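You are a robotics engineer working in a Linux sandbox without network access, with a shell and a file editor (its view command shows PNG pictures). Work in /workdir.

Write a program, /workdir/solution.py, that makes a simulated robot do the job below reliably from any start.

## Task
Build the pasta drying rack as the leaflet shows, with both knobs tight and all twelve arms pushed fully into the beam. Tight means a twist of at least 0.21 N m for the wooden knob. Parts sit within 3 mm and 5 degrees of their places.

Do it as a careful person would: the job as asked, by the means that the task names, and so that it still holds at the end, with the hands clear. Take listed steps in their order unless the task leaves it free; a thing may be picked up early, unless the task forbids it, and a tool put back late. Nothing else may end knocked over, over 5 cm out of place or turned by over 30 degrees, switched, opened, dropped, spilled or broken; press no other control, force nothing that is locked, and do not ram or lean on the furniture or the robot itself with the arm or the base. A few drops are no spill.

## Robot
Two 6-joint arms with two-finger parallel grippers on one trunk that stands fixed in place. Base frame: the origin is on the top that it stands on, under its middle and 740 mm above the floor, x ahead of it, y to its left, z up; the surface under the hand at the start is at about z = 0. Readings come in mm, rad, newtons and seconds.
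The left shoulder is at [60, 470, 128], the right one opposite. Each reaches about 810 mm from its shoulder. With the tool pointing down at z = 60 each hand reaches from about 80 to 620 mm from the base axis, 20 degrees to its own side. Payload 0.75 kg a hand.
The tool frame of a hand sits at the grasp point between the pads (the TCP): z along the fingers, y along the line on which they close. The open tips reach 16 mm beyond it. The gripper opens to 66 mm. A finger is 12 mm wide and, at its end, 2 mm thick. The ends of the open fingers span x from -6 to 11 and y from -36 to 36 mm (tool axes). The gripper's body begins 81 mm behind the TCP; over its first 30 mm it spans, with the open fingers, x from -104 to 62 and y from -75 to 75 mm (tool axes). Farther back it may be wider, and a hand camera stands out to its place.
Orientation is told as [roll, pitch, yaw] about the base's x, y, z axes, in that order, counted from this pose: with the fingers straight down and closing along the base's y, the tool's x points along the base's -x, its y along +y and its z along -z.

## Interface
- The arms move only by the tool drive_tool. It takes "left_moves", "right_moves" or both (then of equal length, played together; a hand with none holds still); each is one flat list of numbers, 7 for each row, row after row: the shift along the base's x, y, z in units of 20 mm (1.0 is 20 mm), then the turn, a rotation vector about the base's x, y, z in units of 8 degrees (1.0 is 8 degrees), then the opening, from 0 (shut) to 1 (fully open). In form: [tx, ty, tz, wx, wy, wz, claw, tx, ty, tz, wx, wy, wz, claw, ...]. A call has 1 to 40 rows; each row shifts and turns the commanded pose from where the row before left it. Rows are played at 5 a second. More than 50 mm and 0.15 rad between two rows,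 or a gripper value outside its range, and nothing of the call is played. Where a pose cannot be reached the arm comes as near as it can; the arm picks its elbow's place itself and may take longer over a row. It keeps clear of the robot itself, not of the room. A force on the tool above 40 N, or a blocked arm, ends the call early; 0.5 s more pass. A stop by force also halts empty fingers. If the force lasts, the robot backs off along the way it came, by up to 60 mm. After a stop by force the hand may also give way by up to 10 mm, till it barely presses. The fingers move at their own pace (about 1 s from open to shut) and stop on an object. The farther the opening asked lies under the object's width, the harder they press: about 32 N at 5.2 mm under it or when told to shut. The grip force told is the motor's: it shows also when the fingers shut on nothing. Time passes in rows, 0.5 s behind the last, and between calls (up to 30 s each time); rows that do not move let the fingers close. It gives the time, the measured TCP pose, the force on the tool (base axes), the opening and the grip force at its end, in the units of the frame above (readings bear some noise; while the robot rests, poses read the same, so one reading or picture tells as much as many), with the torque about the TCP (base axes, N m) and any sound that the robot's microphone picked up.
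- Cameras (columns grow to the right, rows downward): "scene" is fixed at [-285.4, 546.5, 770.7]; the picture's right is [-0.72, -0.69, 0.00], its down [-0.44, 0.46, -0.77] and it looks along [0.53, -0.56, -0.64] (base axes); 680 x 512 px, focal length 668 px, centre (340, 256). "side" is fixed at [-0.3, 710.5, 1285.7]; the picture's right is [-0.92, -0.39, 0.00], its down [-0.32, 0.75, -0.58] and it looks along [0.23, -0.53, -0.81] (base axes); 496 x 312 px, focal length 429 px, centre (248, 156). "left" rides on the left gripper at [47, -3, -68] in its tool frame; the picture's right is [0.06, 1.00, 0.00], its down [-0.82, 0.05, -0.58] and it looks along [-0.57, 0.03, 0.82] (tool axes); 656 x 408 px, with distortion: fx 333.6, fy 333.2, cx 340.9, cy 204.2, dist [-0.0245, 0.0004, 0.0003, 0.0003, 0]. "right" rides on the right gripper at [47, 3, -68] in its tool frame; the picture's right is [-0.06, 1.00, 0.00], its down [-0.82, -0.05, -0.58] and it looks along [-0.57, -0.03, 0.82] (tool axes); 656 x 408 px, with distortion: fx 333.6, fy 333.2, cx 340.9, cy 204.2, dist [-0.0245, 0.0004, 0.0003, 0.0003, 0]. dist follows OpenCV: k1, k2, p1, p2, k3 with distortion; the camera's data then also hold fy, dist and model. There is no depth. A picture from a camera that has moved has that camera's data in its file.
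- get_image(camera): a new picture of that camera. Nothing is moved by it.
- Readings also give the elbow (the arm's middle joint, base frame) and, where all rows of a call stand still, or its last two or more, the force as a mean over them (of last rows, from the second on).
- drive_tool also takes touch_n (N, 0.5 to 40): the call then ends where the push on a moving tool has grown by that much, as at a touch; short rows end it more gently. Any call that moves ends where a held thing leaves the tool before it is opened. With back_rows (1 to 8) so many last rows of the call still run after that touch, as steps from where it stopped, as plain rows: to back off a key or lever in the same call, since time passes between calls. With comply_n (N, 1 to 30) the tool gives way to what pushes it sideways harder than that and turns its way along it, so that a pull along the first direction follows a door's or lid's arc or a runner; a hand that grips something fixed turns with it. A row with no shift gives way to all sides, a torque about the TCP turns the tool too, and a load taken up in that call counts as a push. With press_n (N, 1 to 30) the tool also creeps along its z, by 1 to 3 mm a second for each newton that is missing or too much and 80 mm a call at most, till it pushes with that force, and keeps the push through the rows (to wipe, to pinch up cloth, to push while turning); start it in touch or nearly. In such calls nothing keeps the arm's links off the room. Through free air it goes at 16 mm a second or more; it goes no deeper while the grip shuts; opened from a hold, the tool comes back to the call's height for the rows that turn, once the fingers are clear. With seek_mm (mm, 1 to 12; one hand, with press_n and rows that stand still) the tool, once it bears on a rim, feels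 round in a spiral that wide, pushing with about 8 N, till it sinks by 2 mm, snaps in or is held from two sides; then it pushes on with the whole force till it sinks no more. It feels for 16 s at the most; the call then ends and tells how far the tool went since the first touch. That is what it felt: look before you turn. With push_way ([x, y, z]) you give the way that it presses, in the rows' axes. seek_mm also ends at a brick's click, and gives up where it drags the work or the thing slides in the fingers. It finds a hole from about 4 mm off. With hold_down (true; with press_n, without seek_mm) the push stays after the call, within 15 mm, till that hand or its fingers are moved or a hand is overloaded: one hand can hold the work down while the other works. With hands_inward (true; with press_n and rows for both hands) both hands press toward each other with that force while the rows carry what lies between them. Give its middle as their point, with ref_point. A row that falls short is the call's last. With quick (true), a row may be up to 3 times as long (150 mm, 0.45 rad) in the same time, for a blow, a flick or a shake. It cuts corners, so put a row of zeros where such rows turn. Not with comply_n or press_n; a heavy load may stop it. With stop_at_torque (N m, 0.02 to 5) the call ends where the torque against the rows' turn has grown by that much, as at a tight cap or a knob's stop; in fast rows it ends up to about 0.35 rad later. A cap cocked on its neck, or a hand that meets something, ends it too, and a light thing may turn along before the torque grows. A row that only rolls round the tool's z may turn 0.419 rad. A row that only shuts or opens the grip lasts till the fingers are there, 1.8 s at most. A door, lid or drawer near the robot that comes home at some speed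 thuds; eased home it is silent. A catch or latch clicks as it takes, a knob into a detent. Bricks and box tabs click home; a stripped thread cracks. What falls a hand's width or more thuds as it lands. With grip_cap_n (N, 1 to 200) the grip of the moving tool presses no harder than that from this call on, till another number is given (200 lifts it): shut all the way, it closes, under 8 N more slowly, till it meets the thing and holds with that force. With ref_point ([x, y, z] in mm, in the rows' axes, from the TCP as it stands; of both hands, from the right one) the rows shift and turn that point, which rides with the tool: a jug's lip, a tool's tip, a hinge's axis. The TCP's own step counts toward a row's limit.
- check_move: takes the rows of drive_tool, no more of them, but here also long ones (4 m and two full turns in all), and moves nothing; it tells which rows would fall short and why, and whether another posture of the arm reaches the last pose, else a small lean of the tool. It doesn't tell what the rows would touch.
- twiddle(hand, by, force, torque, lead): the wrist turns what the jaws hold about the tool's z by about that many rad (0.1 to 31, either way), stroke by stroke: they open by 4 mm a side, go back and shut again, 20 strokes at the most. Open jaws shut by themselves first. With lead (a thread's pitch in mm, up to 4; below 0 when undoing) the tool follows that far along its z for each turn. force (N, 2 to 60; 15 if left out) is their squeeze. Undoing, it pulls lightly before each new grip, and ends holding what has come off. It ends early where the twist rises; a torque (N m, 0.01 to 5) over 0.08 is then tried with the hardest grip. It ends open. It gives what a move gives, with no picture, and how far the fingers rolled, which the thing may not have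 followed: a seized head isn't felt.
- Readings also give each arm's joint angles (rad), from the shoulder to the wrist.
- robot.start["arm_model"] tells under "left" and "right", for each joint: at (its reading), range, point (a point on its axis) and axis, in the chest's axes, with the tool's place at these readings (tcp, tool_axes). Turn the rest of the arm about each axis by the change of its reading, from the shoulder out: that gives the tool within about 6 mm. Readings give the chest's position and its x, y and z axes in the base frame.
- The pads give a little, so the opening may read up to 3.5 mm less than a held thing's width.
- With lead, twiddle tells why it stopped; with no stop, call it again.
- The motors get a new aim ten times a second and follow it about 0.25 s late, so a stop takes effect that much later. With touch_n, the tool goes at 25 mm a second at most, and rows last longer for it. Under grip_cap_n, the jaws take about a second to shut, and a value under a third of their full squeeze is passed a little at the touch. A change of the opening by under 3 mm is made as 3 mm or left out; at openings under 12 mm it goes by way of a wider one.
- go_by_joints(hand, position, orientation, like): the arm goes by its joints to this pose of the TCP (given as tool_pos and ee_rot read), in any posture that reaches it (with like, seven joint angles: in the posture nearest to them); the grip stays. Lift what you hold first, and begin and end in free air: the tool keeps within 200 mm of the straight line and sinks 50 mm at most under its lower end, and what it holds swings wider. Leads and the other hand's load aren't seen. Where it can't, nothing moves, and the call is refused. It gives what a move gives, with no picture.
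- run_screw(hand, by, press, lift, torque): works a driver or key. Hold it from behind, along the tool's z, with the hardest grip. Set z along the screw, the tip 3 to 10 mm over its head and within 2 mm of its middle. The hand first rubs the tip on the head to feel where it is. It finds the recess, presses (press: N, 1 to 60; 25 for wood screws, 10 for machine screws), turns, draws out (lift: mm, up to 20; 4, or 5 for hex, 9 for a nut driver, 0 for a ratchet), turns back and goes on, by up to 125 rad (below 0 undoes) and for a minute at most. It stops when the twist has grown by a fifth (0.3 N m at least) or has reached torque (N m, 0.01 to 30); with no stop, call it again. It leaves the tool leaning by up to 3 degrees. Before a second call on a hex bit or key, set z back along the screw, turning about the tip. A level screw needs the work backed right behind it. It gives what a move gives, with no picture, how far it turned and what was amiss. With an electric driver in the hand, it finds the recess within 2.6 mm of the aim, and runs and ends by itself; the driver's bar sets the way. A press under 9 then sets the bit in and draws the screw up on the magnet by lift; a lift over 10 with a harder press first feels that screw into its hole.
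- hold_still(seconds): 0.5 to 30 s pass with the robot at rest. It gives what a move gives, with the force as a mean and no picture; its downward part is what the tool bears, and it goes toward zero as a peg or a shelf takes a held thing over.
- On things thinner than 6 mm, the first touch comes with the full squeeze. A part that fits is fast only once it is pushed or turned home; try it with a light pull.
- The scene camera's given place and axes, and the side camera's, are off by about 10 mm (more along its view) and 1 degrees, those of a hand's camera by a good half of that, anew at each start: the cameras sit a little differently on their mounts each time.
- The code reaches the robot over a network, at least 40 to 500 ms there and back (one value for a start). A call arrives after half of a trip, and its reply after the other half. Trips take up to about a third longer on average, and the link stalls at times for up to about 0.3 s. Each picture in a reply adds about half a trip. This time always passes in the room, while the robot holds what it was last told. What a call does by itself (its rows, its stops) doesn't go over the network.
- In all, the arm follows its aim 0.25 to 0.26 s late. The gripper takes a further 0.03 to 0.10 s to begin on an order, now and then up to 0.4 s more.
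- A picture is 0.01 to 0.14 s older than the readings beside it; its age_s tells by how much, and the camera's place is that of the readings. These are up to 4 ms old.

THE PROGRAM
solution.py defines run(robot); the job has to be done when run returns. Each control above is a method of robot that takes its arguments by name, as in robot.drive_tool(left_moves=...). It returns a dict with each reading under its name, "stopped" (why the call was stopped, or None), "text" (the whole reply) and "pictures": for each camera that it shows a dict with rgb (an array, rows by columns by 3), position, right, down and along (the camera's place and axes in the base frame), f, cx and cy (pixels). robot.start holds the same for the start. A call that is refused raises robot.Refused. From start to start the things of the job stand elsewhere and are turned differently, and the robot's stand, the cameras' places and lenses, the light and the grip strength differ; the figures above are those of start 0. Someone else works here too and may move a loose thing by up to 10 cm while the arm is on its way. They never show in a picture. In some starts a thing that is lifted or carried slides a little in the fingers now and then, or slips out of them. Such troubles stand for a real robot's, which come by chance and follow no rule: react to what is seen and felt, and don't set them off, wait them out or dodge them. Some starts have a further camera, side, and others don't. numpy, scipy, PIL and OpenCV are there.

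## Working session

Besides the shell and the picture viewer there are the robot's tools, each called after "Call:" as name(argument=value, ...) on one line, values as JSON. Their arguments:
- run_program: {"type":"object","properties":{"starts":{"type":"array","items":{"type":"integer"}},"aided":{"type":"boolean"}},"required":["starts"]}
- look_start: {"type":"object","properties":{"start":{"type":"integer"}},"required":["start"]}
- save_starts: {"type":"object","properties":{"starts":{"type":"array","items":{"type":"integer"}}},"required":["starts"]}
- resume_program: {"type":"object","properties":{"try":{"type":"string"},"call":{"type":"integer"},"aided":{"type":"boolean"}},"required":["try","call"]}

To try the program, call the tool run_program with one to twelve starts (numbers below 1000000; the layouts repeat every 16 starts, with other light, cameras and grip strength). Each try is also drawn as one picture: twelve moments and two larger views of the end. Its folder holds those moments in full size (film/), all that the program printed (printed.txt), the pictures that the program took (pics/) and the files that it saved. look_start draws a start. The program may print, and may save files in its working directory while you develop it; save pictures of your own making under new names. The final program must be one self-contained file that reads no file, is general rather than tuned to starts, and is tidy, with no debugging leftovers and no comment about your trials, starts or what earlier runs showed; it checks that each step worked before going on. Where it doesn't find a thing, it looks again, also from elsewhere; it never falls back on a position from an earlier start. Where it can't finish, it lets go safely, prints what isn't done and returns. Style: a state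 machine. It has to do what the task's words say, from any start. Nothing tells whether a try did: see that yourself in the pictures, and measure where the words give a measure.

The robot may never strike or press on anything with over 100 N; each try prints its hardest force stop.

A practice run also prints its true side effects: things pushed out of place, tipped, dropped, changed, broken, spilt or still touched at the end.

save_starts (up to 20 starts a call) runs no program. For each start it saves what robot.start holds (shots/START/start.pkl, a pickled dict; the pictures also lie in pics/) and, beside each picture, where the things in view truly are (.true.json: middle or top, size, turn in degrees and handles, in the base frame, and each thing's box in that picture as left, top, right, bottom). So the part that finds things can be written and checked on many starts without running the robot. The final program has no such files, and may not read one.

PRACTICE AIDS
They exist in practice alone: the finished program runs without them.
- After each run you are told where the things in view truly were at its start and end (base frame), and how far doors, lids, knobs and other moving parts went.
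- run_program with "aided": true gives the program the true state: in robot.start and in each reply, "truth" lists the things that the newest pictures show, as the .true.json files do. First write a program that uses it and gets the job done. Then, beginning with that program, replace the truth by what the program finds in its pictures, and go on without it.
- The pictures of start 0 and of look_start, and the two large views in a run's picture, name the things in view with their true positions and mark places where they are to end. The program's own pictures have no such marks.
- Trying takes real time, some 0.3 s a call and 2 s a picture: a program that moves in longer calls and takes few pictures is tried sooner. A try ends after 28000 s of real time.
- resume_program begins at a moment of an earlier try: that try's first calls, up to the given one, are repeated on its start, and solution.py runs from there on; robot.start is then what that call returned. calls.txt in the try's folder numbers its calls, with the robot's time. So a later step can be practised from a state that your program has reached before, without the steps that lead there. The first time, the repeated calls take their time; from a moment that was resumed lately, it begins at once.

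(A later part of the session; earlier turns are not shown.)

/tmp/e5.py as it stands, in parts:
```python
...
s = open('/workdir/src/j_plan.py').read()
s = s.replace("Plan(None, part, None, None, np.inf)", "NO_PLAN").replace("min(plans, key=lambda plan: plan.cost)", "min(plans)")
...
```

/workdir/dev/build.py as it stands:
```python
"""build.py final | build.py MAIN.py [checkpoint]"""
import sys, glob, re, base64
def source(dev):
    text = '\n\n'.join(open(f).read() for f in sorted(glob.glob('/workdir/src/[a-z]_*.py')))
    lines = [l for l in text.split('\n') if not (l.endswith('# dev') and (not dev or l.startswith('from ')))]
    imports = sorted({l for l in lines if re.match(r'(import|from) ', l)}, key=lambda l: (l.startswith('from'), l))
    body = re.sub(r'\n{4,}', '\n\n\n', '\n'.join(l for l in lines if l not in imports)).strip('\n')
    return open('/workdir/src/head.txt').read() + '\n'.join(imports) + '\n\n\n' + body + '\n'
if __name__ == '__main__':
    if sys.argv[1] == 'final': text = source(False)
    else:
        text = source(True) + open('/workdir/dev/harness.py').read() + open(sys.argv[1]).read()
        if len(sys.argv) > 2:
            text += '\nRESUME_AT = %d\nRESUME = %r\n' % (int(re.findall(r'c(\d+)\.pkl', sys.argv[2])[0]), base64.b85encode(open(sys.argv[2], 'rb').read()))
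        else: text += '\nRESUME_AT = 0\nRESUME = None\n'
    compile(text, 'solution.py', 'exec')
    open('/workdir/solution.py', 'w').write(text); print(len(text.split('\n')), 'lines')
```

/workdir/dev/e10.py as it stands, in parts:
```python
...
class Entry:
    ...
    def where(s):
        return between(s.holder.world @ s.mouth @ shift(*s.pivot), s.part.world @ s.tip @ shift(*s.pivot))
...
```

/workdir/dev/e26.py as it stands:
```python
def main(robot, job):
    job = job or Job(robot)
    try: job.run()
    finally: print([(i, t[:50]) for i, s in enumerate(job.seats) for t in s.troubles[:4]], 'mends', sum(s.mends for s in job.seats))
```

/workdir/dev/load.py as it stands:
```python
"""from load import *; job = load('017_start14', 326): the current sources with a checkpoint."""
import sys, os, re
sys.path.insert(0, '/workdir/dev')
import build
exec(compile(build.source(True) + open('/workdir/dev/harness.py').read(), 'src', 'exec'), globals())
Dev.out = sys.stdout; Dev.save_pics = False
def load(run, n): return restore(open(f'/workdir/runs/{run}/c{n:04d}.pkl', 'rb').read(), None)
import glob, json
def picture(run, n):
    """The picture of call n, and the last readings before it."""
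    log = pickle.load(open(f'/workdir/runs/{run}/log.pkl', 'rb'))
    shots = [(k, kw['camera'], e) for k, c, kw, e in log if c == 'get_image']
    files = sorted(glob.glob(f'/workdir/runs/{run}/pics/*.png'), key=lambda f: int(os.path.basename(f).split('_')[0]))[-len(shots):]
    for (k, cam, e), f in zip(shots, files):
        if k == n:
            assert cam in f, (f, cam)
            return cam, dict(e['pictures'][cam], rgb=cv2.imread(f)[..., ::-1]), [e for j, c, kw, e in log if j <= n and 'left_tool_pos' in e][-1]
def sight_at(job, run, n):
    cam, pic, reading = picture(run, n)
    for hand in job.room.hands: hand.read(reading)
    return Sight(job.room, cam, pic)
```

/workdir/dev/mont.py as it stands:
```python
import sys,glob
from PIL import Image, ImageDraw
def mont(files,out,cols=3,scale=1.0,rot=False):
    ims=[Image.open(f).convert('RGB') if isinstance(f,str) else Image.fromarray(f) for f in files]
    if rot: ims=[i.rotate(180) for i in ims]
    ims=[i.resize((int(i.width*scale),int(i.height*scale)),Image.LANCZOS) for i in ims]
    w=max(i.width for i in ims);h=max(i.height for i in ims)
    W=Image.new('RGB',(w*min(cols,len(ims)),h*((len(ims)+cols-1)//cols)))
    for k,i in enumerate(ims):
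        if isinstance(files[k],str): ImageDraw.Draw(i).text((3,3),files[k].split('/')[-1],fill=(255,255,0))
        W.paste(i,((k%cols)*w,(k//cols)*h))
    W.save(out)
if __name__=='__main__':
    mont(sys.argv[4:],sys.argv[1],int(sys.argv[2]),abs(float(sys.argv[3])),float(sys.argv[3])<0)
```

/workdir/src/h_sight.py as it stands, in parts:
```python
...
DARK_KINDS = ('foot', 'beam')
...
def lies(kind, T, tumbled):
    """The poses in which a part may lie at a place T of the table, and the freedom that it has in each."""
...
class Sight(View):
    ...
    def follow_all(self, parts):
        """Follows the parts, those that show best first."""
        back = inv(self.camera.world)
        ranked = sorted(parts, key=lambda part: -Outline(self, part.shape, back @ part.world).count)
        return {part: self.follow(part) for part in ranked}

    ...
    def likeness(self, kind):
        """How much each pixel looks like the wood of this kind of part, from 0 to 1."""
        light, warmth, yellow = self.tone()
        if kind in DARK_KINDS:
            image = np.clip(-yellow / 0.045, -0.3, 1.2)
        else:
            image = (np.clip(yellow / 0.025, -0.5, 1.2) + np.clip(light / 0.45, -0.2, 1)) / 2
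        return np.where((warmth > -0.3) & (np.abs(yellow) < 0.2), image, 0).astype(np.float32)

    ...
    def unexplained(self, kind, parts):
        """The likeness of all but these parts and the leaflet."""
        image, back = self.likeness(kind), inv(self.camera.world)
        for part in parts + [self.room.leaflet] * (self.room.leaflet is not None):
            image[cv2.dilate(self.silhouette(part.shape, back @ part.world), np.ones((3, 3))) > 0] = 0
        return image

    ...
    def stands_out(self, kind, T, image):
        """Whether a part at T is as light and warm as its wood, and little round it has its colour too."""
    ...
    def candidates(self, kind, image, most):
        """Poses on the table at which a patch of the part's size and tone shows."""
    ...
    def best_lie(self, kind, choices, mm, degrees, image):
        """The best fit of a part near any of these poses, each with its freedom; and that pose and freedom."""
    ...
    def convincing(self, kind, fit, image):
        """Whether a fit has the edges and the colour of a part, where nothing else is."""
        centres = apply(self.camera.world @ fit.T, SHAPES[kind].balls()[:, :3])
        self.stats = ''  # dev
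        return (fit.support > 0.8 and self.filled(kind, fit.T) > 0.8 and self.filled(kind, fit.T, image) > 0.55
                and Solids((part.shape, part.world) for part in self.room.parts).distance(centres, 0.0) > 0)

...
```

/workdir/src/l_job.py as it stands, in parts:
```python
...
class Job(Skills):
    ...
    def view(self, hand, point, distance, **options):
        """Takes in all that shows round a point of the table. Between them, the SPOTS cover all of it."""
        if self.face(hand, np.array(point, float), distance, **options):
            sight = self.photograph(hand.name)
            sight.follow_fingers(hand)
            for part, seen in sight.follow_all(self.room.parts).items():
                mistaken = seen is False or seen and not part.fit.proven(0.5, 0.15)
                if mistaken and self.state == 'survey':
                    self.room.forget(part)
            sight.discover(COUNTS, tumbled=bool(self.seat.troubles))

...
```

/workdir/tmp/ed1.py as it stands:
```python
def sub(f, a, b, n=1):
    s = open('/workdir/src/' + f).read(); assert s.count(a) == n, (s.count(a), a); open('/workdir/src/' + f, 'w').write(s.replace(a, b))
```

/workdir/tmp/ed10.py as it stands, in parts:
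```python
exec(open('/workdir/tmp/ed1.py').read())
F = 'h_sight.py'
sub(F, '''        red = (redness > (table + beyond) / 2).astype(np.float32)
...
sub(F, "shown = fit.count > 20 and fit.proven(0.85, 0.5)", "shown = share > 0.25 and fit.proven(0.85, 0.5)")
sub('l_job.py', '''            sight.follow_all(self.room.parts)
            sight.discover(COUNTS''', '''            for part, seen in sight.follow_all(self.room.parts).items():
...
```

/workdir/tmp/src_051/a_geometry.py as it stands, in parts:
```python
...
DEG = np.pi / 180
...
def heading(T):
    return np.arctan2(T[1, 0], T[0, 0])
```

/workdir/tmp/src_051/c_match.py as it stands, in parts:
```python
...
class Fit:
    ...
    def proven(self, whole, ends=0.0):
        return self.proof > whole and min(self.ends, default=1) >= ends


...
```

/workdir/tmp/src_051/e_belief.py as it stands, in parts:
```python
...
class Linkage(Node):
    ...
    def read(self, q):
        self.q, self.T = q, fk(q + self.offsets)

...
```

View /workdir/runs/051_start76/film.png

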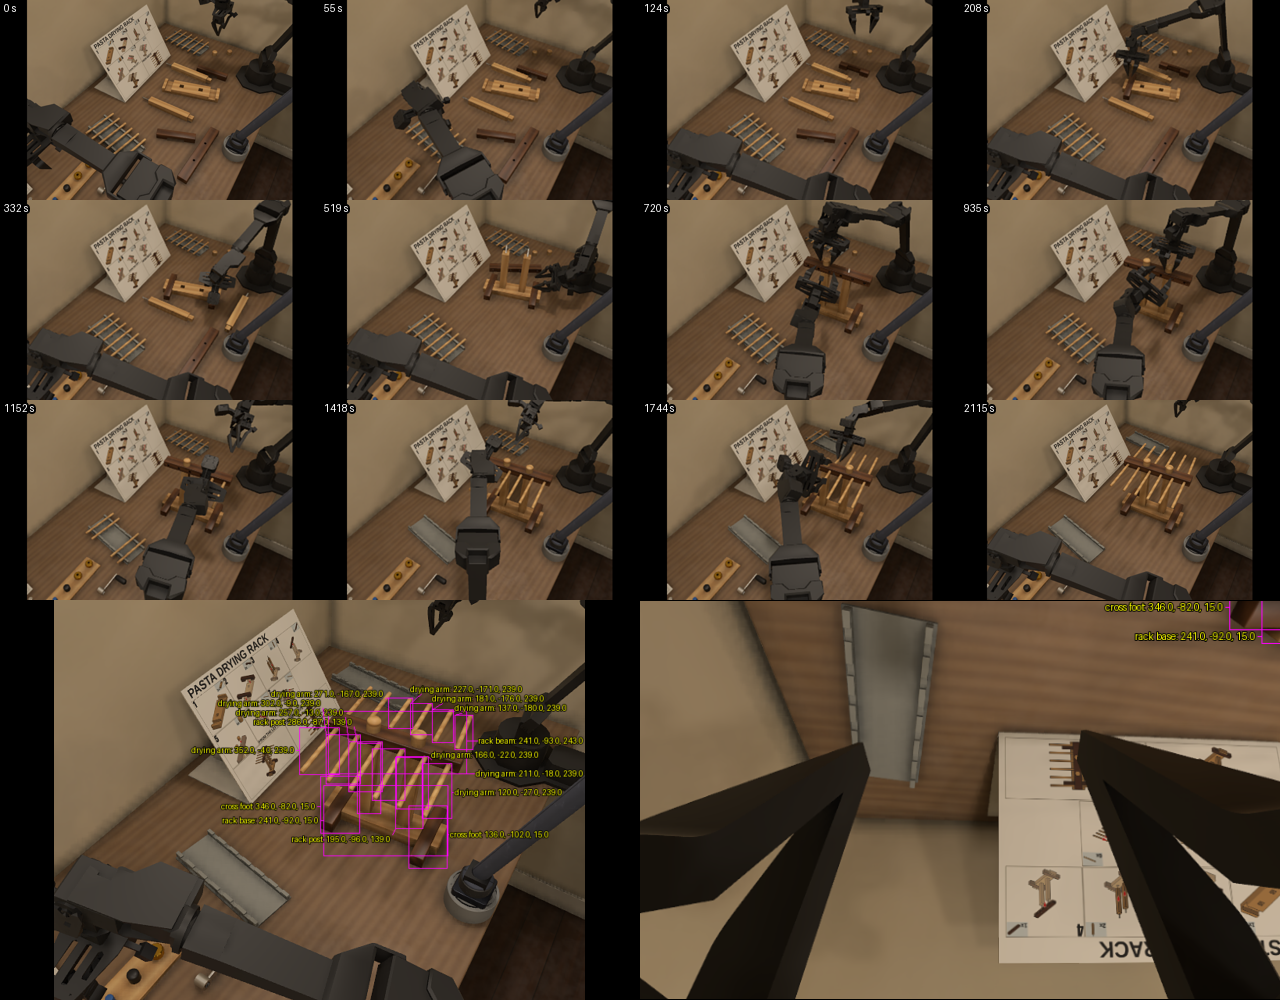

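```bash
cd /workdir && W=150 dev/g.sh 051_start76 1106 1153 'picture|candidate|TROUBLE' | head -60; cat src/i_motion.py
```

```text
1106 picture right
1106 TROUBLE no hand can take the arm
1109 picture right
1112 picture left
1112   candidate left arm [499. 238.  39.] s1.00 p0.99 fill 0.36  share 1.00 
1114 picture left
1116 picture left
1116   candidate left arm [765.  83.   5.] s0.70 p0.60 fill 1.00  share 0.83 
1116   candidate left arm [499. 238.  39.] s0.99 p0.95 fill 0.36  share 1.00 
1118 picture left
1118   candidate left arm [765. 311.   5.] s0.82 p0.43 fill 1.00 warm 0.01 spill 0.00 lighter 0.06 share 1.00 
1118 TROUBLE a part is nowhere to be seen: arm
1121 picture left
1123 picture left
1125 picture left
1127 picture left
1129 picture left
1132 picture right
1132   candidate right arm [ 419. -703.    5.] s0.95 p0.98 fill 1.00 warm 0.33 spill 0.02 lighter -0.37 share 1.00 
1134 picture right
1134   candidate right arm [ 466. -705.    5.] s0.97 p0.89 fill 0.88 warm 0.92 spill 0.20 lighter -1.25 share 0.76 
1136 picture right
1136 TROUBLE a part is nowhere to be seen: arm
1139 picture left
1141 picture left
1143 picture left
1143   candidate left arm [450. 165.  39.] s0.99 p1.00 fill 0.00  share 0.91 
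1145 picture left
1148 picture right
1151 picture right
1151   candidate right arm [ 766. -598.   25.] s0.76 p0.45 fill 1.00  share 0.86 
1151   candidate right arm [ 356. -702.    5.] s0.87 p0.77 fill 1.00 warm 0.00 spill 0.10 lighter -0.04 share 1.00 
1153 picture right
1153   candidate right arm [ 594. -703.    5.] s0.94 p0.92 fill 1.00 warm 0.32 spill 0.04 lighter -0.34 share 1.00 
1153   candidate right arm [ 607. -560.   19.] s1.00 p1.00 fill 1.00 warm 0.95 spill 0.01 lighter 0.38 share 1.00 FOUND
1153   candidate right arm [ 489. -703.    5.] s0.94 p0.98 fill 1.00 warm 0.61 spill 0.18 lighter -0.48 share 1.00 
1153   candidate right arm [ 224. -702.    5.] s0.83 p0.87 fill 1.00 warm 0.29 spill 0.02 lighter -0.39 share 0.92 
from h_sight import *  # dev


# ---------------------------------------------------------------- moving and looking

BEST_RAY = unit([0, -0.2, 1])   # where in its picture a hand camera sees past the fingers best
TOUCH = 27.0                    # N, more than the joints' friction ever shows


def frame(z, y):
    """The orientation with this z axis and a y axis near the given one."""
    z = unit(z)
    x = unit(np.cross(y, z))
    return np.array([x, np.cross(z, x), z]).T


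class Body:
    """The robot's controls, kept in step with what is known of the room."""

    def __init__(self, robot):
        self.robot, self.room = robot, Room(robot.start)
        self.belief = self.room.belief

    def call(self, control, **arguments):
        try:
            reply = getattr(self.robot, control)(**arguments)
        except self.robot.Refused as refusal:
            raise Trouble(f'{control} was refused: {refusal}')
        for hand in self.room.hands:
            hand.read(reply)
        return reply

    def drive(self, rows):
        """Plays the rows of one hand, or equally many of both."""
        for first in range(0, max(map(len, rows.values())), 40):
            reply = self.call('drive_tool', **{f'{hand.name}_moves': sum(rows[hand][first:first + 40], []) for hand in rows})
            if reply['stopped'] or 'out of reach' in reply['text']:
                for hand in rows:
                    hand.forget_aim()
                raise Trouble(reply['stopped'] or 'a move fell short')

    def steer(self, aims, speed):
        """Leads one hand, or both in step, through their aims."""
        least = max(len(hand.rows(aims[hand], speed, 3)) for hand in aims) if len(aims) > 1 else 0
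        self.drive({hand: hand.rows(aims[hand], speed, least) for hand in aims})

    def move(self, hand, path, speed=1.0, force=None, point=(0, 0, 0)):
        before = hand.q
        self.steer({hand: hand.aims(path, force, point)}, speed)
        if force is None:
            note('  residual', hand.name, (hand.aim - hand.q - sag(hand.q) - hand.way * play(hand.q)) / DEG, hand.way, hand.q)  # dev
            hand.learn_aim(before)

    def ease(self, *hands, force=(0, 0, 0)):
        self.steer({hand: hand.easing(force) for hand in hands}, 0.25)

    def go(self, hand, goal):
        """Takes the arm to a posture, round all obstacles."""
        path = self.room.route(hand, goal)
        if not path:
            raise Trouble(f'no free way for the {hand.name} arm')
        self.move(hand, path)

    def glide(self, hand, T, speed=0.4):
        """Takes the tool straight to a pose."""
        path = hand.line(hand.tool.world, T)
        if np.abs(np.diff(np.vstack([hand.q, path]), axis=0)).max() > 1:
            raise Trouble(f'the {hand.name} wrist cannot follow')
        self.move(hand, path[1:], speed)

    def press(self, hand, T, force=(0, 0, 0), point=(0, 0, 0), speed=0.12):
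        """Steers the tool to a pose while it may be in touch with something, to bear on that with the force."""
        self.move(hand, hand.line(hand.pose_at(hand.course), T)[1:], speed, force, point)

    def settle(self, hand, T, tolerance=1.0, point=(0, 0, 0), tries=5):
        """Corrects the tool's pose till a point that rides with it is within the tolerance. Gives what is left."""
        miss = np.zeros(6)
        for left in range(tries, -1, -1):
            before, miss = miss, between(hand.tool.world @ shift(*point), T @ shift(*point))
            error = max(norm(miss[:3]), 60 * norm(miss[3:]))
            note('settle', hand, miss, T)  # dev
            if error < tolerance or not left or norm(hand.force) > TOUCH:
                return error
            overshot = miss[:3] @ before[:3] < -0.4 * before[:3] @ before[:3]
            self.move(hand, [(hand.q + hand.posture(T)) / 2 if overshot else hand.posture(T)], 0.3)

    def roll(self, hand, angle, pace=0.4):
        """Turns the wrist alone."""
        count = int(abs(angle) / pace) + 1
        turn = fk(hand.aim)[:3, 2] * angle / count
        hand.aim, hand.course = (q + angle * np.eye(6)[5] for q in (hand.aim, hand.course))
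        self.drive({hand: [hand.row(turn=turn)] * count})

    def grip(self, hand, opening):
        hand.opening = opening
        self.drive({hand: [hand.row()]})

    def photograph(self, name):
        return Sight(self.room, name, self.robot.get_image(camera=name)['pictures'][name])

    def face(self, hand, point, distance, **options):
        """Points the hand's camera at a point, if it can."""
        postures = self.vantages(hand, point, distance, **options)
        for _ in range(3):
            if len(postures):
                path = self.room.route(hand, postures[0])
                if path:
                    self.move(hand, path)
                    return True
                postures = postures[travel(postures, postures[0]) > 300]
        return False

    def vantages(self, hand, point, distance, way=-EZ, unlike=None, beside=(), marks=()):
        """Free postures, the best first, from which the camera sees the point and the marks, looking about along `way`.

        The wrist is turned `unlike` it is in that posture, and the other arm has room for the postures `beside`."""
        rng = np.random.default_rng(1)
        ways = np.array([unit(way + rng.normal(0, scatter, 3)) for scatter in np.linspace(0, 0.6, 900)])
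        ranges = distance * (1 + 0.7 * rng.uniform(size=len(ways)) ** 3)
        mount = inv(hand.camera.T @ pose(frame(BEST_RAY, EY)))
        q = hand.posture(np.array([pose(frame(d, rng.normal(size=3)), point - r * d) for d, r in zip(ways, ranges)]) @ mount)
        able = leeway(q) > 0.05
        q, ways, ranges = q[able], ways[able], ranges[able]
        cost = travel(q, hand.q) / 2500 + 1.5 * norm(ways - unit(way), axis=1) ** 2 + ranges / distance
        if unlike is not None:
            cost += np.maximum(0, 1.2 - np.abs(q - unlike)[:, 5])
        cameras = hand.pose_at(q) @ hand.camera.T
        for mark in marks:
            x, y, z = np.einsum('nij,ni->jn', cameras[:, :3, :3], mark - cameras[:, :3, 3])
            cost += 0.8 * ((np.abs(y) > 0.54 * z) | (np.abs(x) > 0.28 * z) & (y > -0.28 * z))   # cut off, or behind a finger
        solids = self.room.obstacles([hand.load]).arm(self.room.other(hand), beside)
        cost += 1.5 * (solids.distance(point - np.linspace(40, ranges, 30).T[..., None] * ways[:, None], 8.0) < 0)
        good = solids.distance(*hand.balls(q, OPEN)) > MARGIN + 10
        return q[good][np.argsort(cost[good])]
```

```bash
cd /workdir && python3 dev/mont.py tmp/m.png 3 0.65 $(python3 - <<'E'
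import pickle,glob,os
run='051_start76'
log=pickle.load(open(f'runs/{run}/log.pkl','rb'))
shots=[k for k,c,kw,e in log if c=='get_image']
files=sorted(glob.glob(f'runs/{run}/pics/*.png'),key=lambda f:int(os.path.basename(f).split('_')[0]))[-len(shots):]
d=dict(zip(shots,files))
print(*[d[n] for n in (10,1132,1134,1148,1151,1153)])
E
)
```

```text
(no output)
```

View /workdir/tmp/m.png

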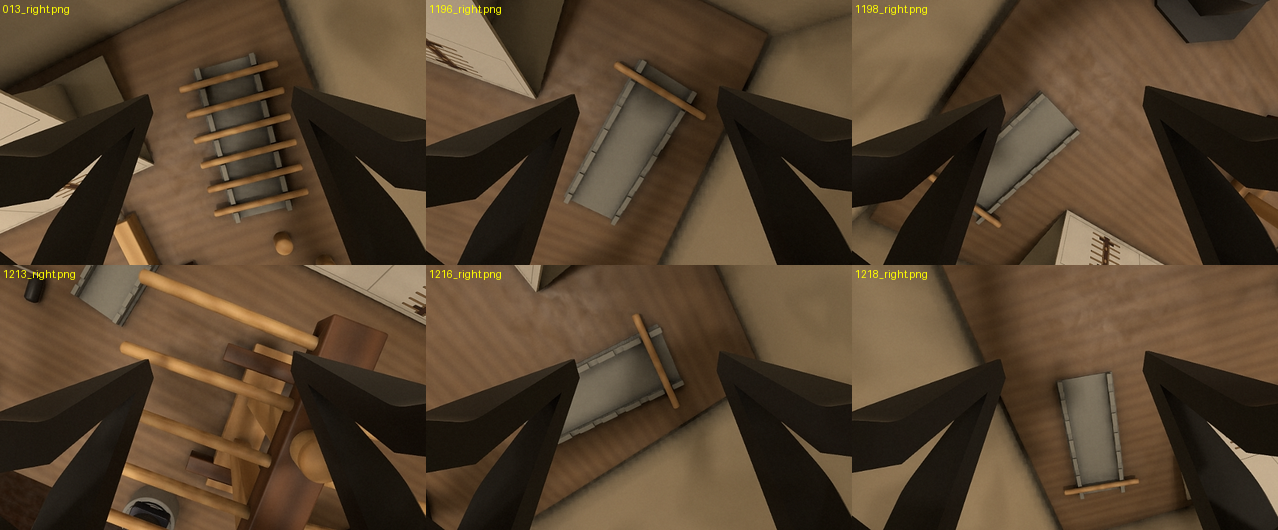

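```bash
cd /workdir/dev && cat > t72.py <<'E'
from load import *
run='051_start76'
ims=[]
for c,n in ((1132,1132),(1151,1151)):
    job=load(run,c); s=sight_at(job,run,n); room=job.room
    print(room.back_wall, room.right_wall)
    image=s.unexplained('arm',[p for p in room.parts if p.kind not in DARK_KINDS])
    for T in s.candidates('arm',image,14):
        fit,*lie=s.best_lie('arm',lies('arm',T,True),5,2.5,image)
        print(n,T[:2,3].round(),round(heading(T)/DEG),'s%.2f'%fit.support, s.convincing('arm',fit,image), s.convincing('arm',fit,image) and s.stands_out('arm',fit.T,image), s.stats)
    ims.append(np.hstack([s.rgb[...,::-1],cv2.cvtColor((np.clip(image,0,1)*255).astype(np.uint8),cv2.COLOR_GRAY2BGR)]))
cv2.imwrite('/workdir/tmp/m.png',np.vstack(ims))
E
python3 t72.py
```

```text
755.6730853785659 -680.0
1132 [ 419. -703.] 0 s0.95 True False warm 0.33 spill 0.02 lighter -0.37
1132 [ 753. -640.] -70 s0.64 False False 
755.6730853785659 -680.0
1151 [ 766. -598.] -90 s0.76 False False 
1151 [ 356. -702.] 0 s0.87 True False warm 0.00 spill 0.10 lighter -0.04
```

View /workdir/tmp/m.png

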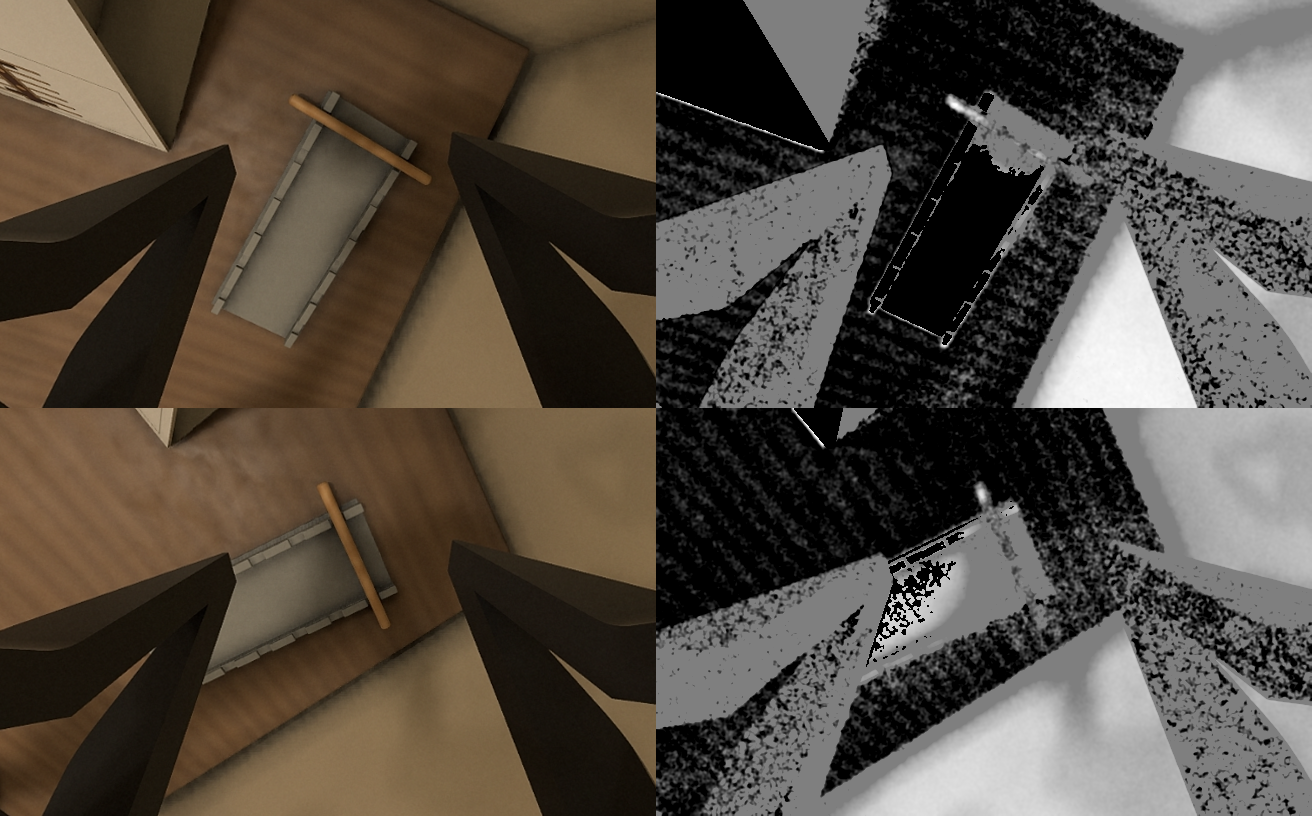

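```bash
cd /workdir/dev && python3 t70.py /workdir/tmp/o.pkl 051 047 042 > /workdir/tmp/before.txt 2>&1; cd /workdir && python3 - <<'E'
exec(open('tmp/ed1.py').read())
sub('h_sight.py', """        return np.where((warmth > -0.3) & (np.abs(yellow) < 0.2), image, 0).astype(np.float32)""",
"""        coolest = -0.05 - 0.5 * np.clip(light, 0, 0.5) if kind == 'arm' else -0.3   # a tray in the shade is nearly as warm
        return np.where((warmth > coolest) & (np.abs(yellow) < 0.2), image, 0).astype(np.float32)""")
E
cd dev; python3 t72.py; python3 t70.py /workdir/tmp/o.pkl 051 047 042 > /workdir/tmp/after.txt 2>&1; paste <(sed 's/ lr.*//' ../tmp/before.txt) <(sed 's/ lr.*//;s/^[^ ]* //' ../tmp/after.txt)
```

```text
755.6730853785659 -680.0
1132 [ 471. -705.] 0 s0.84 False False 
1132 [ 604. -560.] 80 s1.00 True True warm 1.00 spill 0.10 lighter 0.29
1132 [ 791. -705.] -60 s0.51 False False 
1132 [ 375. -705.] 10 s0.59 False False 
755.6730853785659 -680.0
1151 [ 474. -705.] 0 s0.84 False False 
1151 [ 357. -703.] 5 s0.90 False False 
1151 [ 771. -598.] -90 s0.75 False False 
1151 [ 604. -560.] 80 s1.00 True True warm 1.00 spill 0.13 lighter 0.35
Still running in the background as job /tmp/bash_jobs.1000/c678a40548fc (pid 18326).
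```

```bash
tail -n +11 /tmp/bash_jobs.1000/c678a40548fc/stdout
```

```text
051_start68 miss {} worst 2 []	miss {} worst 2 []
051_start69 miss {} worst 1 []	miss {} worst 1 []
051_start70 miss {'arm': 3} worst 2 []	miss {'arm': 1} worst 2 []
051_start71 miss {'arm': 1} worst 2 []	miss {'arm': 1} worst 2 []
051_start72 miss {} worst 2 []	miss {} worst 2 []
051_start73 miss {} worst 3 []	miss {} worst 3 []
051_start74 miss {} worst 3 []	miss {'base': 1, 'knob': 1} worst 5 []
051_start75 miss {'arm': 1} worst 2 []	miss {'arm': 1} worst 2 []
051_start76 miss {'beam': 1, 'arm': 1} worst 4 []	miss {} worst 4 []
051_start77 miss {} worst 2 []	miss {} worst 2 []
051_start78 miss {'arm': 2} worst 2 []	miss {'arm': 2} worst 2 []
051_start79 miss {} worst 3 []	miss {} worst 3 []
047_start44 miss {} worst 3 []	miss {} worst 3 []
047_start45 miss {'arm': 3} worst 2 []	miss {} worst 2 []
047_start46 miss {} worst 2 []	miss {} worst 2 []
047_start47 miss {'arm': 1} worst 3 []	miss {} worst 3 []
047_start48 miss {} worst 3 []	miss {} worst 3 []
047_start49 miss {'arm': 1} worst 2 []	miss {'arm': 1} worst 2 []
047_start50 miss {'arm': 1} worst 2 []	miss {} worst 2 []
047_start51 miss {'foot': 1} worst 2 []	miss {'foot': 1} worst 2 []
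047_start55 miss {} worst 3 []	miss {} worst 3 []
047_start56 miss {} worst 2 []	miss {} worst 2 []
047_start58 miss {} worst 3 []	miss {} worst 3 []
047_start59 miss {'arm': 4} worst 2 []	miss {'arm': 4} worst 2 []
042_start32 miss {'arm': 1} worst 3 []	miss {} worst 3 []
042_start33 miss {'arm': 2} worst 2 []	miss {'arm': 2} worst 2 []
042_start34 miss {} worst 2 []	miss {} worst 2 []
042_start35 miss {'arm': 1} worst 2 []	miss {'arm': 1} worst 2 []
042_start36 miss {} worst 3 []	miss {} worst 2 []
042_start37 miss {'knob': 1} worst 2 []	miss {'knob': 1} worst 2 []
042_start38 miss {'arm': 1} worst 2 []	miss {'arm': 1} worst 2 []
042_start39 miss {} worst 3 []	miss {} worst 3 []
042_start40 miss {} worst 2 []	miss {} worst 2 []
042_start41 miss {'arm': 1} worst 2 []	miss {'arm': 1} worst 2 []
042_start42 miss {'arm': 4} worst 3 []	miss {'arm': 4} worst 3 []
042_start43 miss {} worst 3 []	miss {} worst 3 []
```

```bash
cd /workdir/dev && V=1 python3 t70.py /workdir/tmp/o.pkl 051_start74 2>&1 | grep -E 'follow|ADMIT|miss' | cut -c1-120 | head -90
```

```text
0 ADMIT scene base 10 p0.99 [1.   0.97]
0 ADMIT scene beam 11 p0.85 [1. 1.]
0 ADMIT scene post 12 p0.98 [0.88 1.  ]
0 ADMIT scene post 13 p0.92 [1. 1.]
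0 ADMIT scene foot 14 p0.95 [1. 1.]
0 ADMIT scene foot 15 p1.00 [1. 1.]
2   follow right base 10 n289 s0.99 p1.00 e0.99 ok  [-21.7 -7.7 2.7 | 2.6 3.9 -1.1] chi 7
2   follow right post 12 n145 s0.96 p0.94 e0.79 ok  [-0.4 0.2 0.1 | 0.1 -0.0 -0.2] chi 2
2   follow right foot 14 n116 s0.99 p0.99 e1.00 ok  [0.1 -0.8 -0.5 | -0.2 -0.0 0.0] chi 3
2   follow right post 13 n104 s0.99 p1.00 e1.00 ok  [0.9 -0.0 0.8 | -0.4 -0.1 -0.2] chi 12
2 ADMIT right knob 16 p1.00 []
4   follow right base 10 n363 s1.00 p1.00 e1.00 ok  [-0.9 1.0 0.5 | 0.3 0.3 0.1] chi 1
4   follow right post 12 n175 s0.98 p1.00 e1.00 ok  [-0.3 -0.6 -0.7 | -0.0 -0.1 -0.1] chi 4
4   follow right beam 11 n125 s1.00 p1.00 e1.00 ok  [0.6 -0.6 0.2 | 0.1 0.1 -0.1] chi 1
4   follow right post 13 n118 s0.96 p1.00 e1.00 ok  [0.3 0.3 -0.6 | -0.0 0.1 0.3] chi 8
4   follow right foot 15 n29 s1.00 p1.00 e1.00 ok  [2.1 -1.8 0.5 | -0.0 -0.0 -0.5] chi 4
6   follow right base 10 n176 s0.97 p0.99 e0.98 ok  [-1.0 1.4 0.8 | 0.1 -0.1 0.0] chi 2
6   follow right beam 11 n131 s1.00 p1.00 e1.00 ok  [0.5 -0.1 -0.2 | 0.1 -0.0 -0.0] chi 3
6   follow right foot 14 n127 s0.96 p0.99 e1.00 ok  [0.7 -0.6 -0.1 | -0.0 0.0 -0.2] chi 3
6   follow right post 13 n112 s0.96 p0.93 e0.92 ok  [-0.9 0.0 0.3 | -0.1 -0.1 0.1] chi 5
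6   follow right post 12 n114 s0.97 p1.00 e1.00 ok  [-0.3 0.1 -0.1 | 0.0 -0.1 0.1] chi 2
6   follow right foot 15 n93 s0.98 p0.97 e0.25 ok  [-0.2 -0.5 -0.1 | -0.0 0.0 -0.0] chi 2
8   follow right post 13 n128 s0.95 p1.00 e1.00 ok  [1.1 2.0 2.5 | 0.1 -0.2 0.0] chi 8
8   follow right foot 15 n110 s0.94 p0.96 e1.00 ok  [0.7 0.7 -0.7 | 0.3 0.1 -0.1] chi 7
8   follow right knob 16 n24 s0.97 p1.00 e9.00 ok  [-0.6 -0.3 0.2 | 0.0 0.1 0.0] chi 2
8 ADMIT right arm 17 p1.00 [1. 1.]
8 ADMIT right arm 18 p1.00 [1. 1.]
8 ADMIT right arm 19 p1.00 [1. 1.]
10   follow right foot 15 n63 s0.99 p0.95 e1.00 ok  [-0.2 -1.5 0.3 | -0.2 -0.2 0.1] chi 5
10   follow right post 13 n44 s0.99 p0.93 e1.00 ok  [1.2 0.5 0.1 | 0.1 -0.1 -0.0] chi 9
10   follow right arm 19 n43 s0.99 p1.00 e1.00 ok  [-0.7 0.5 0.3 | 0.0 0.0 0.0] chi 2
10   follow right arm 18 n40 s0.92 p0.93 e1.00 ok  [0.0 0.0 -0.0 | -0.0 0.0 -0.0] chi 2
10   follow right arm 17 n39 s0.94 p1.00 e1.00 ok  [0.0 -0.2 -0.2 | -0.0 0.0 -0.1] chi 2
13   follow left post 12 n215 s0.88 p0.91 e0.50 ok  [-16.3 -13.0 -2.9 | -1.6 3.3 -2.1] chi 6
13   follow left beam 11 n202 s0.99 p1.00 e1.00 ok  [-0.0 1.1 0.7 | 1.5 -0.7 0.3] chi 14
13   follow left base 10 n88 s0.76 p0.75 e0.19 ok  [-1.0 -1.9 4.2 | -1.3 0.3 -0.2] chi 17
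13 ADMIT left arm 20 p1.00 [1. 1.]
15   follow left post 12 n206 s0.92 p0.91 e0.27 ok  [-1.2 -0.9 -0.3 | -0.2 0.2 0.0] chi 2
15   follow left beam 11 n165 s0.98 p0.95 e0.71 ok  [-0.1 -1.0 0.0 | -0.1 -0.2 0.6] chi 20
15   follow left base 10 n121 s0.95 p0.88 e0.00 ok  [1.3 0.4 1.7 | -0.4 -0.1 -0.3] chi 25
15   follow left arm 20 n30 s0.96 p0.90 e0.70 ok  [1.3 -0.6 -0.2 | 0.0 -0.0 -0.0] chi 3
17   follow left arm 20 n81 s1.00 p1.00 e1.00 ok  [-0.4 -3.2 -0.7 | -0.3 -0.0 0.0] chi 5
17   follow left post 12 n79 s0.97 p0.94 e1.00 NO  [3.7 1.9 -3.4 | 0.3 -0.2 0.4] chi 33
17   follow left beam 11 n64 s0.97 p1.00 e1.00 ok  [1.7 2.0 -2.1 | 0.4 -0.1 0.2] chi 19
17 ADMIT left arm 21 p1.00 [1. 1.]
17 ADMIT left arm 22 p1.00 [1. 1.]
17 ADMIT left arm 23 p1.00 [1. 1.]
17 ADMIT left arm 24 p1.00 [1. 1.]
17 ADMIT left arm 25 p1.00 [1. 1.]
19   follow left arm 22 n81 s0.99 p1.00 e1.00 ok  [1.7 -4.6 0.8 | -0.4 0.0 0.1] chi 12
19   follow left arm 25 n81 s0.99 p1.00 e1.00 ok  [0.5 -0.2 -0.2 | -0.0 -0.0 0.1] chi 2
19   follow left arm 20 n51 s0.83 p0.76 e1.00 ok  [0.4 0.9 -1.3 | 0.3 0.1 0.1] chi 6
19   follow left arm 21 n45 s0.85 p0.82 e1.00 ok  [-0.5 0.6 -0.5 | 0.1 0.1 0.1] chi 4
19   follow left arm 23 n39 s0.94 p0.95 e1.00 ok  [-0.3 -0.3 -0.1 | -0.0 0.0 0.0] chi 2
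19   follow left arm 24 n31 s0.98 p1.00 e1.00 ok  [-0.1 -0.5 -0.1 | 0.0 -0.0 -0.1] chi 4
21   follow left beam 11 n204 s0.98 p0.99 e1.00 ok  [1.1 -1.1 5.9 | -0.1 -0.8 0.2] chi 23
21   follow left post 12 n105 s0.89 p0.79 e1.00 ok  [-0.1 0.3 -0.5 | -0.0 0.1 0.0] chi 3
21   follow left arm 20 n61 s0.99 p1.00 e1.00 ok  [1.3 0.3 0.5 | 0.0 0.1 -0.1] chi 14
21   follow left arm 21 n57 s0.95 p1.00 e1.00 ok  [-0.0 0.8 0.8 | 0.1 -0.0 0.1] chi 19
24   follow left arm 22 n90 s1.00 p1.00 e1.00 ok  [-0.2 0.0 3.2 | 0.2 -0.1 0.0] chi 10
24   follow left arm 24 n90 s0.99 p1.00 e1.00 ok  [-0.5 -0.4 0.9 | -0.0 -0.0 -0.0] chi 5
24   follow left arm 25 n92 s1.00 p1.00 e1.00 ok  [-0.1 -0.2 0.6 | 0.0 -0.0 -0.1] chi 5
24   follow left arm 23 n74 s0.99 p1.00 e1.00 ok  [-0.0 -0.2 -0.5 | 0.0 0.0 -0.0] chi 3
24   follow left arm 20 n56 s0.92 p0.89 e0.60 ok  [0.1 0.0 -0.0 | 0.0 -0.0 0.0] chi 2
24   follow left arm 21 n51 s0.99 p0.98 e1.00 ok  [-0.3 -0.1 -0.1 | 0.0 0.0 0.0] chi 1
26   follow left arm 21 n79 s1.00 p1.00 e1.00 ok  [-0.5 -0.0 -0.9 | 0.0 0.2 0.0] chi 6
26   follow left arm 20 n77 s0.98 p1.00 e1.00 ok  [0.5 -0.2 -0.3 | 0.0 -0.0 -0.0] chi 4
26   follow left arm 23 n75 s1.00 p1.00 e1.00 ok  [-0.2 0.3 -0.2 | 0.0 0.0 0.0] chi 7
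26   follow left arm 24 n76 s0.97 p1.00 e1.00 ok  [-0.1 0.2 0.1 | 0.0 -0.0 0.1] chi 9
26   follow left arm 25 n74 s1.00 p1.00 e1.00 ok  [-0.1 0.1 0.1 | 0.0 -0.0 0.1] chi 5
26   follow left arm 22 n72 s1.00 p1.00 e1.00 ok  [-0.1 -0.0 0.1 | 0.0 -0.0 0.0] chi 5
26   follow left post 12 n42 s0.97 p1.00 e1.00 ok  [1.9 0.3 -0.7 | -0.0 0.1 0.3] chi 22
29   follow right foot 15 n125 s1.00 p0.98 e1.00 ok  [0.4 -0.2 1.1 | 0.0 -0.1 -0.2] chi 3
29   follow right arm 17 n96 s0.99 p1.00 e1.00 ok  [0.3 -0.5 -0.9 | 0.0 -0.1 0.2] chi 2
29   follow right arm 19 n69 s1.00 p1.00 e1.00 ok  [0.5 -0.4 -0.1 | 0.0 -0.0 0.1] chi 2
29   follow right arm 18 n65 s1.00 p1.00 e1.00 ok  [0.5 -0.3 -0.2 | 0.0 -0.1 -0.0] chi 2
29 ADMIT right arm 26 p1.00 [1. 1.]
29 ADMIT right arm 27 p0.97 [1. 1.]
29 ADMIT right arm 28 p1.00 [1. 1.]
051_start74 miss {'base': 1, 'knob': 1} worst 5 [] lr -1 walls [ 762. -666.] 762 -682
```

```bash
cd /workdir && python3 - <<'E'
exec(open('tmp/ed1.py').read())
sub('l_job.py', """            for part, seen in sight.follow_all(self.room.parts).items():
                mistaken = seen is False or seen and not part.fit.proven(0.5, 0.15)
""", """            seen_once = [part for part in self.room.parts if part.fit is None]
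            for part, seen in sight.follow_all(self.room.parts).items():
                mistaken = seen is False or seen and part in seen_once and not part.fit.proven(0.5, 0.15)
""")
E
cd dev; python3 t70.py /workdir/tmp/o.pkl 051_start73 051_start74 051_start76 047_start51; cd ..; python3 dev/build.py dev/e26.py; rm -rf tmp/src_052; cp -r src tmp/src_052
```

```text
051_start73 miss {} worst 3 [] lr 7 walls [ 792. -666.] 764 -688
051_start74 miss {'knob': 1} worst 4 [] lr 7 walls [ 762. -666.] 762 -682
051_start76 miss {} worst 4 [] lr 7 walls [ 754. -672.] 756 -682
047_start51 miss {'foot': 1} worst 2 [] lr 7 walls [ 724. -652.] 730 -638
2669 lines
```

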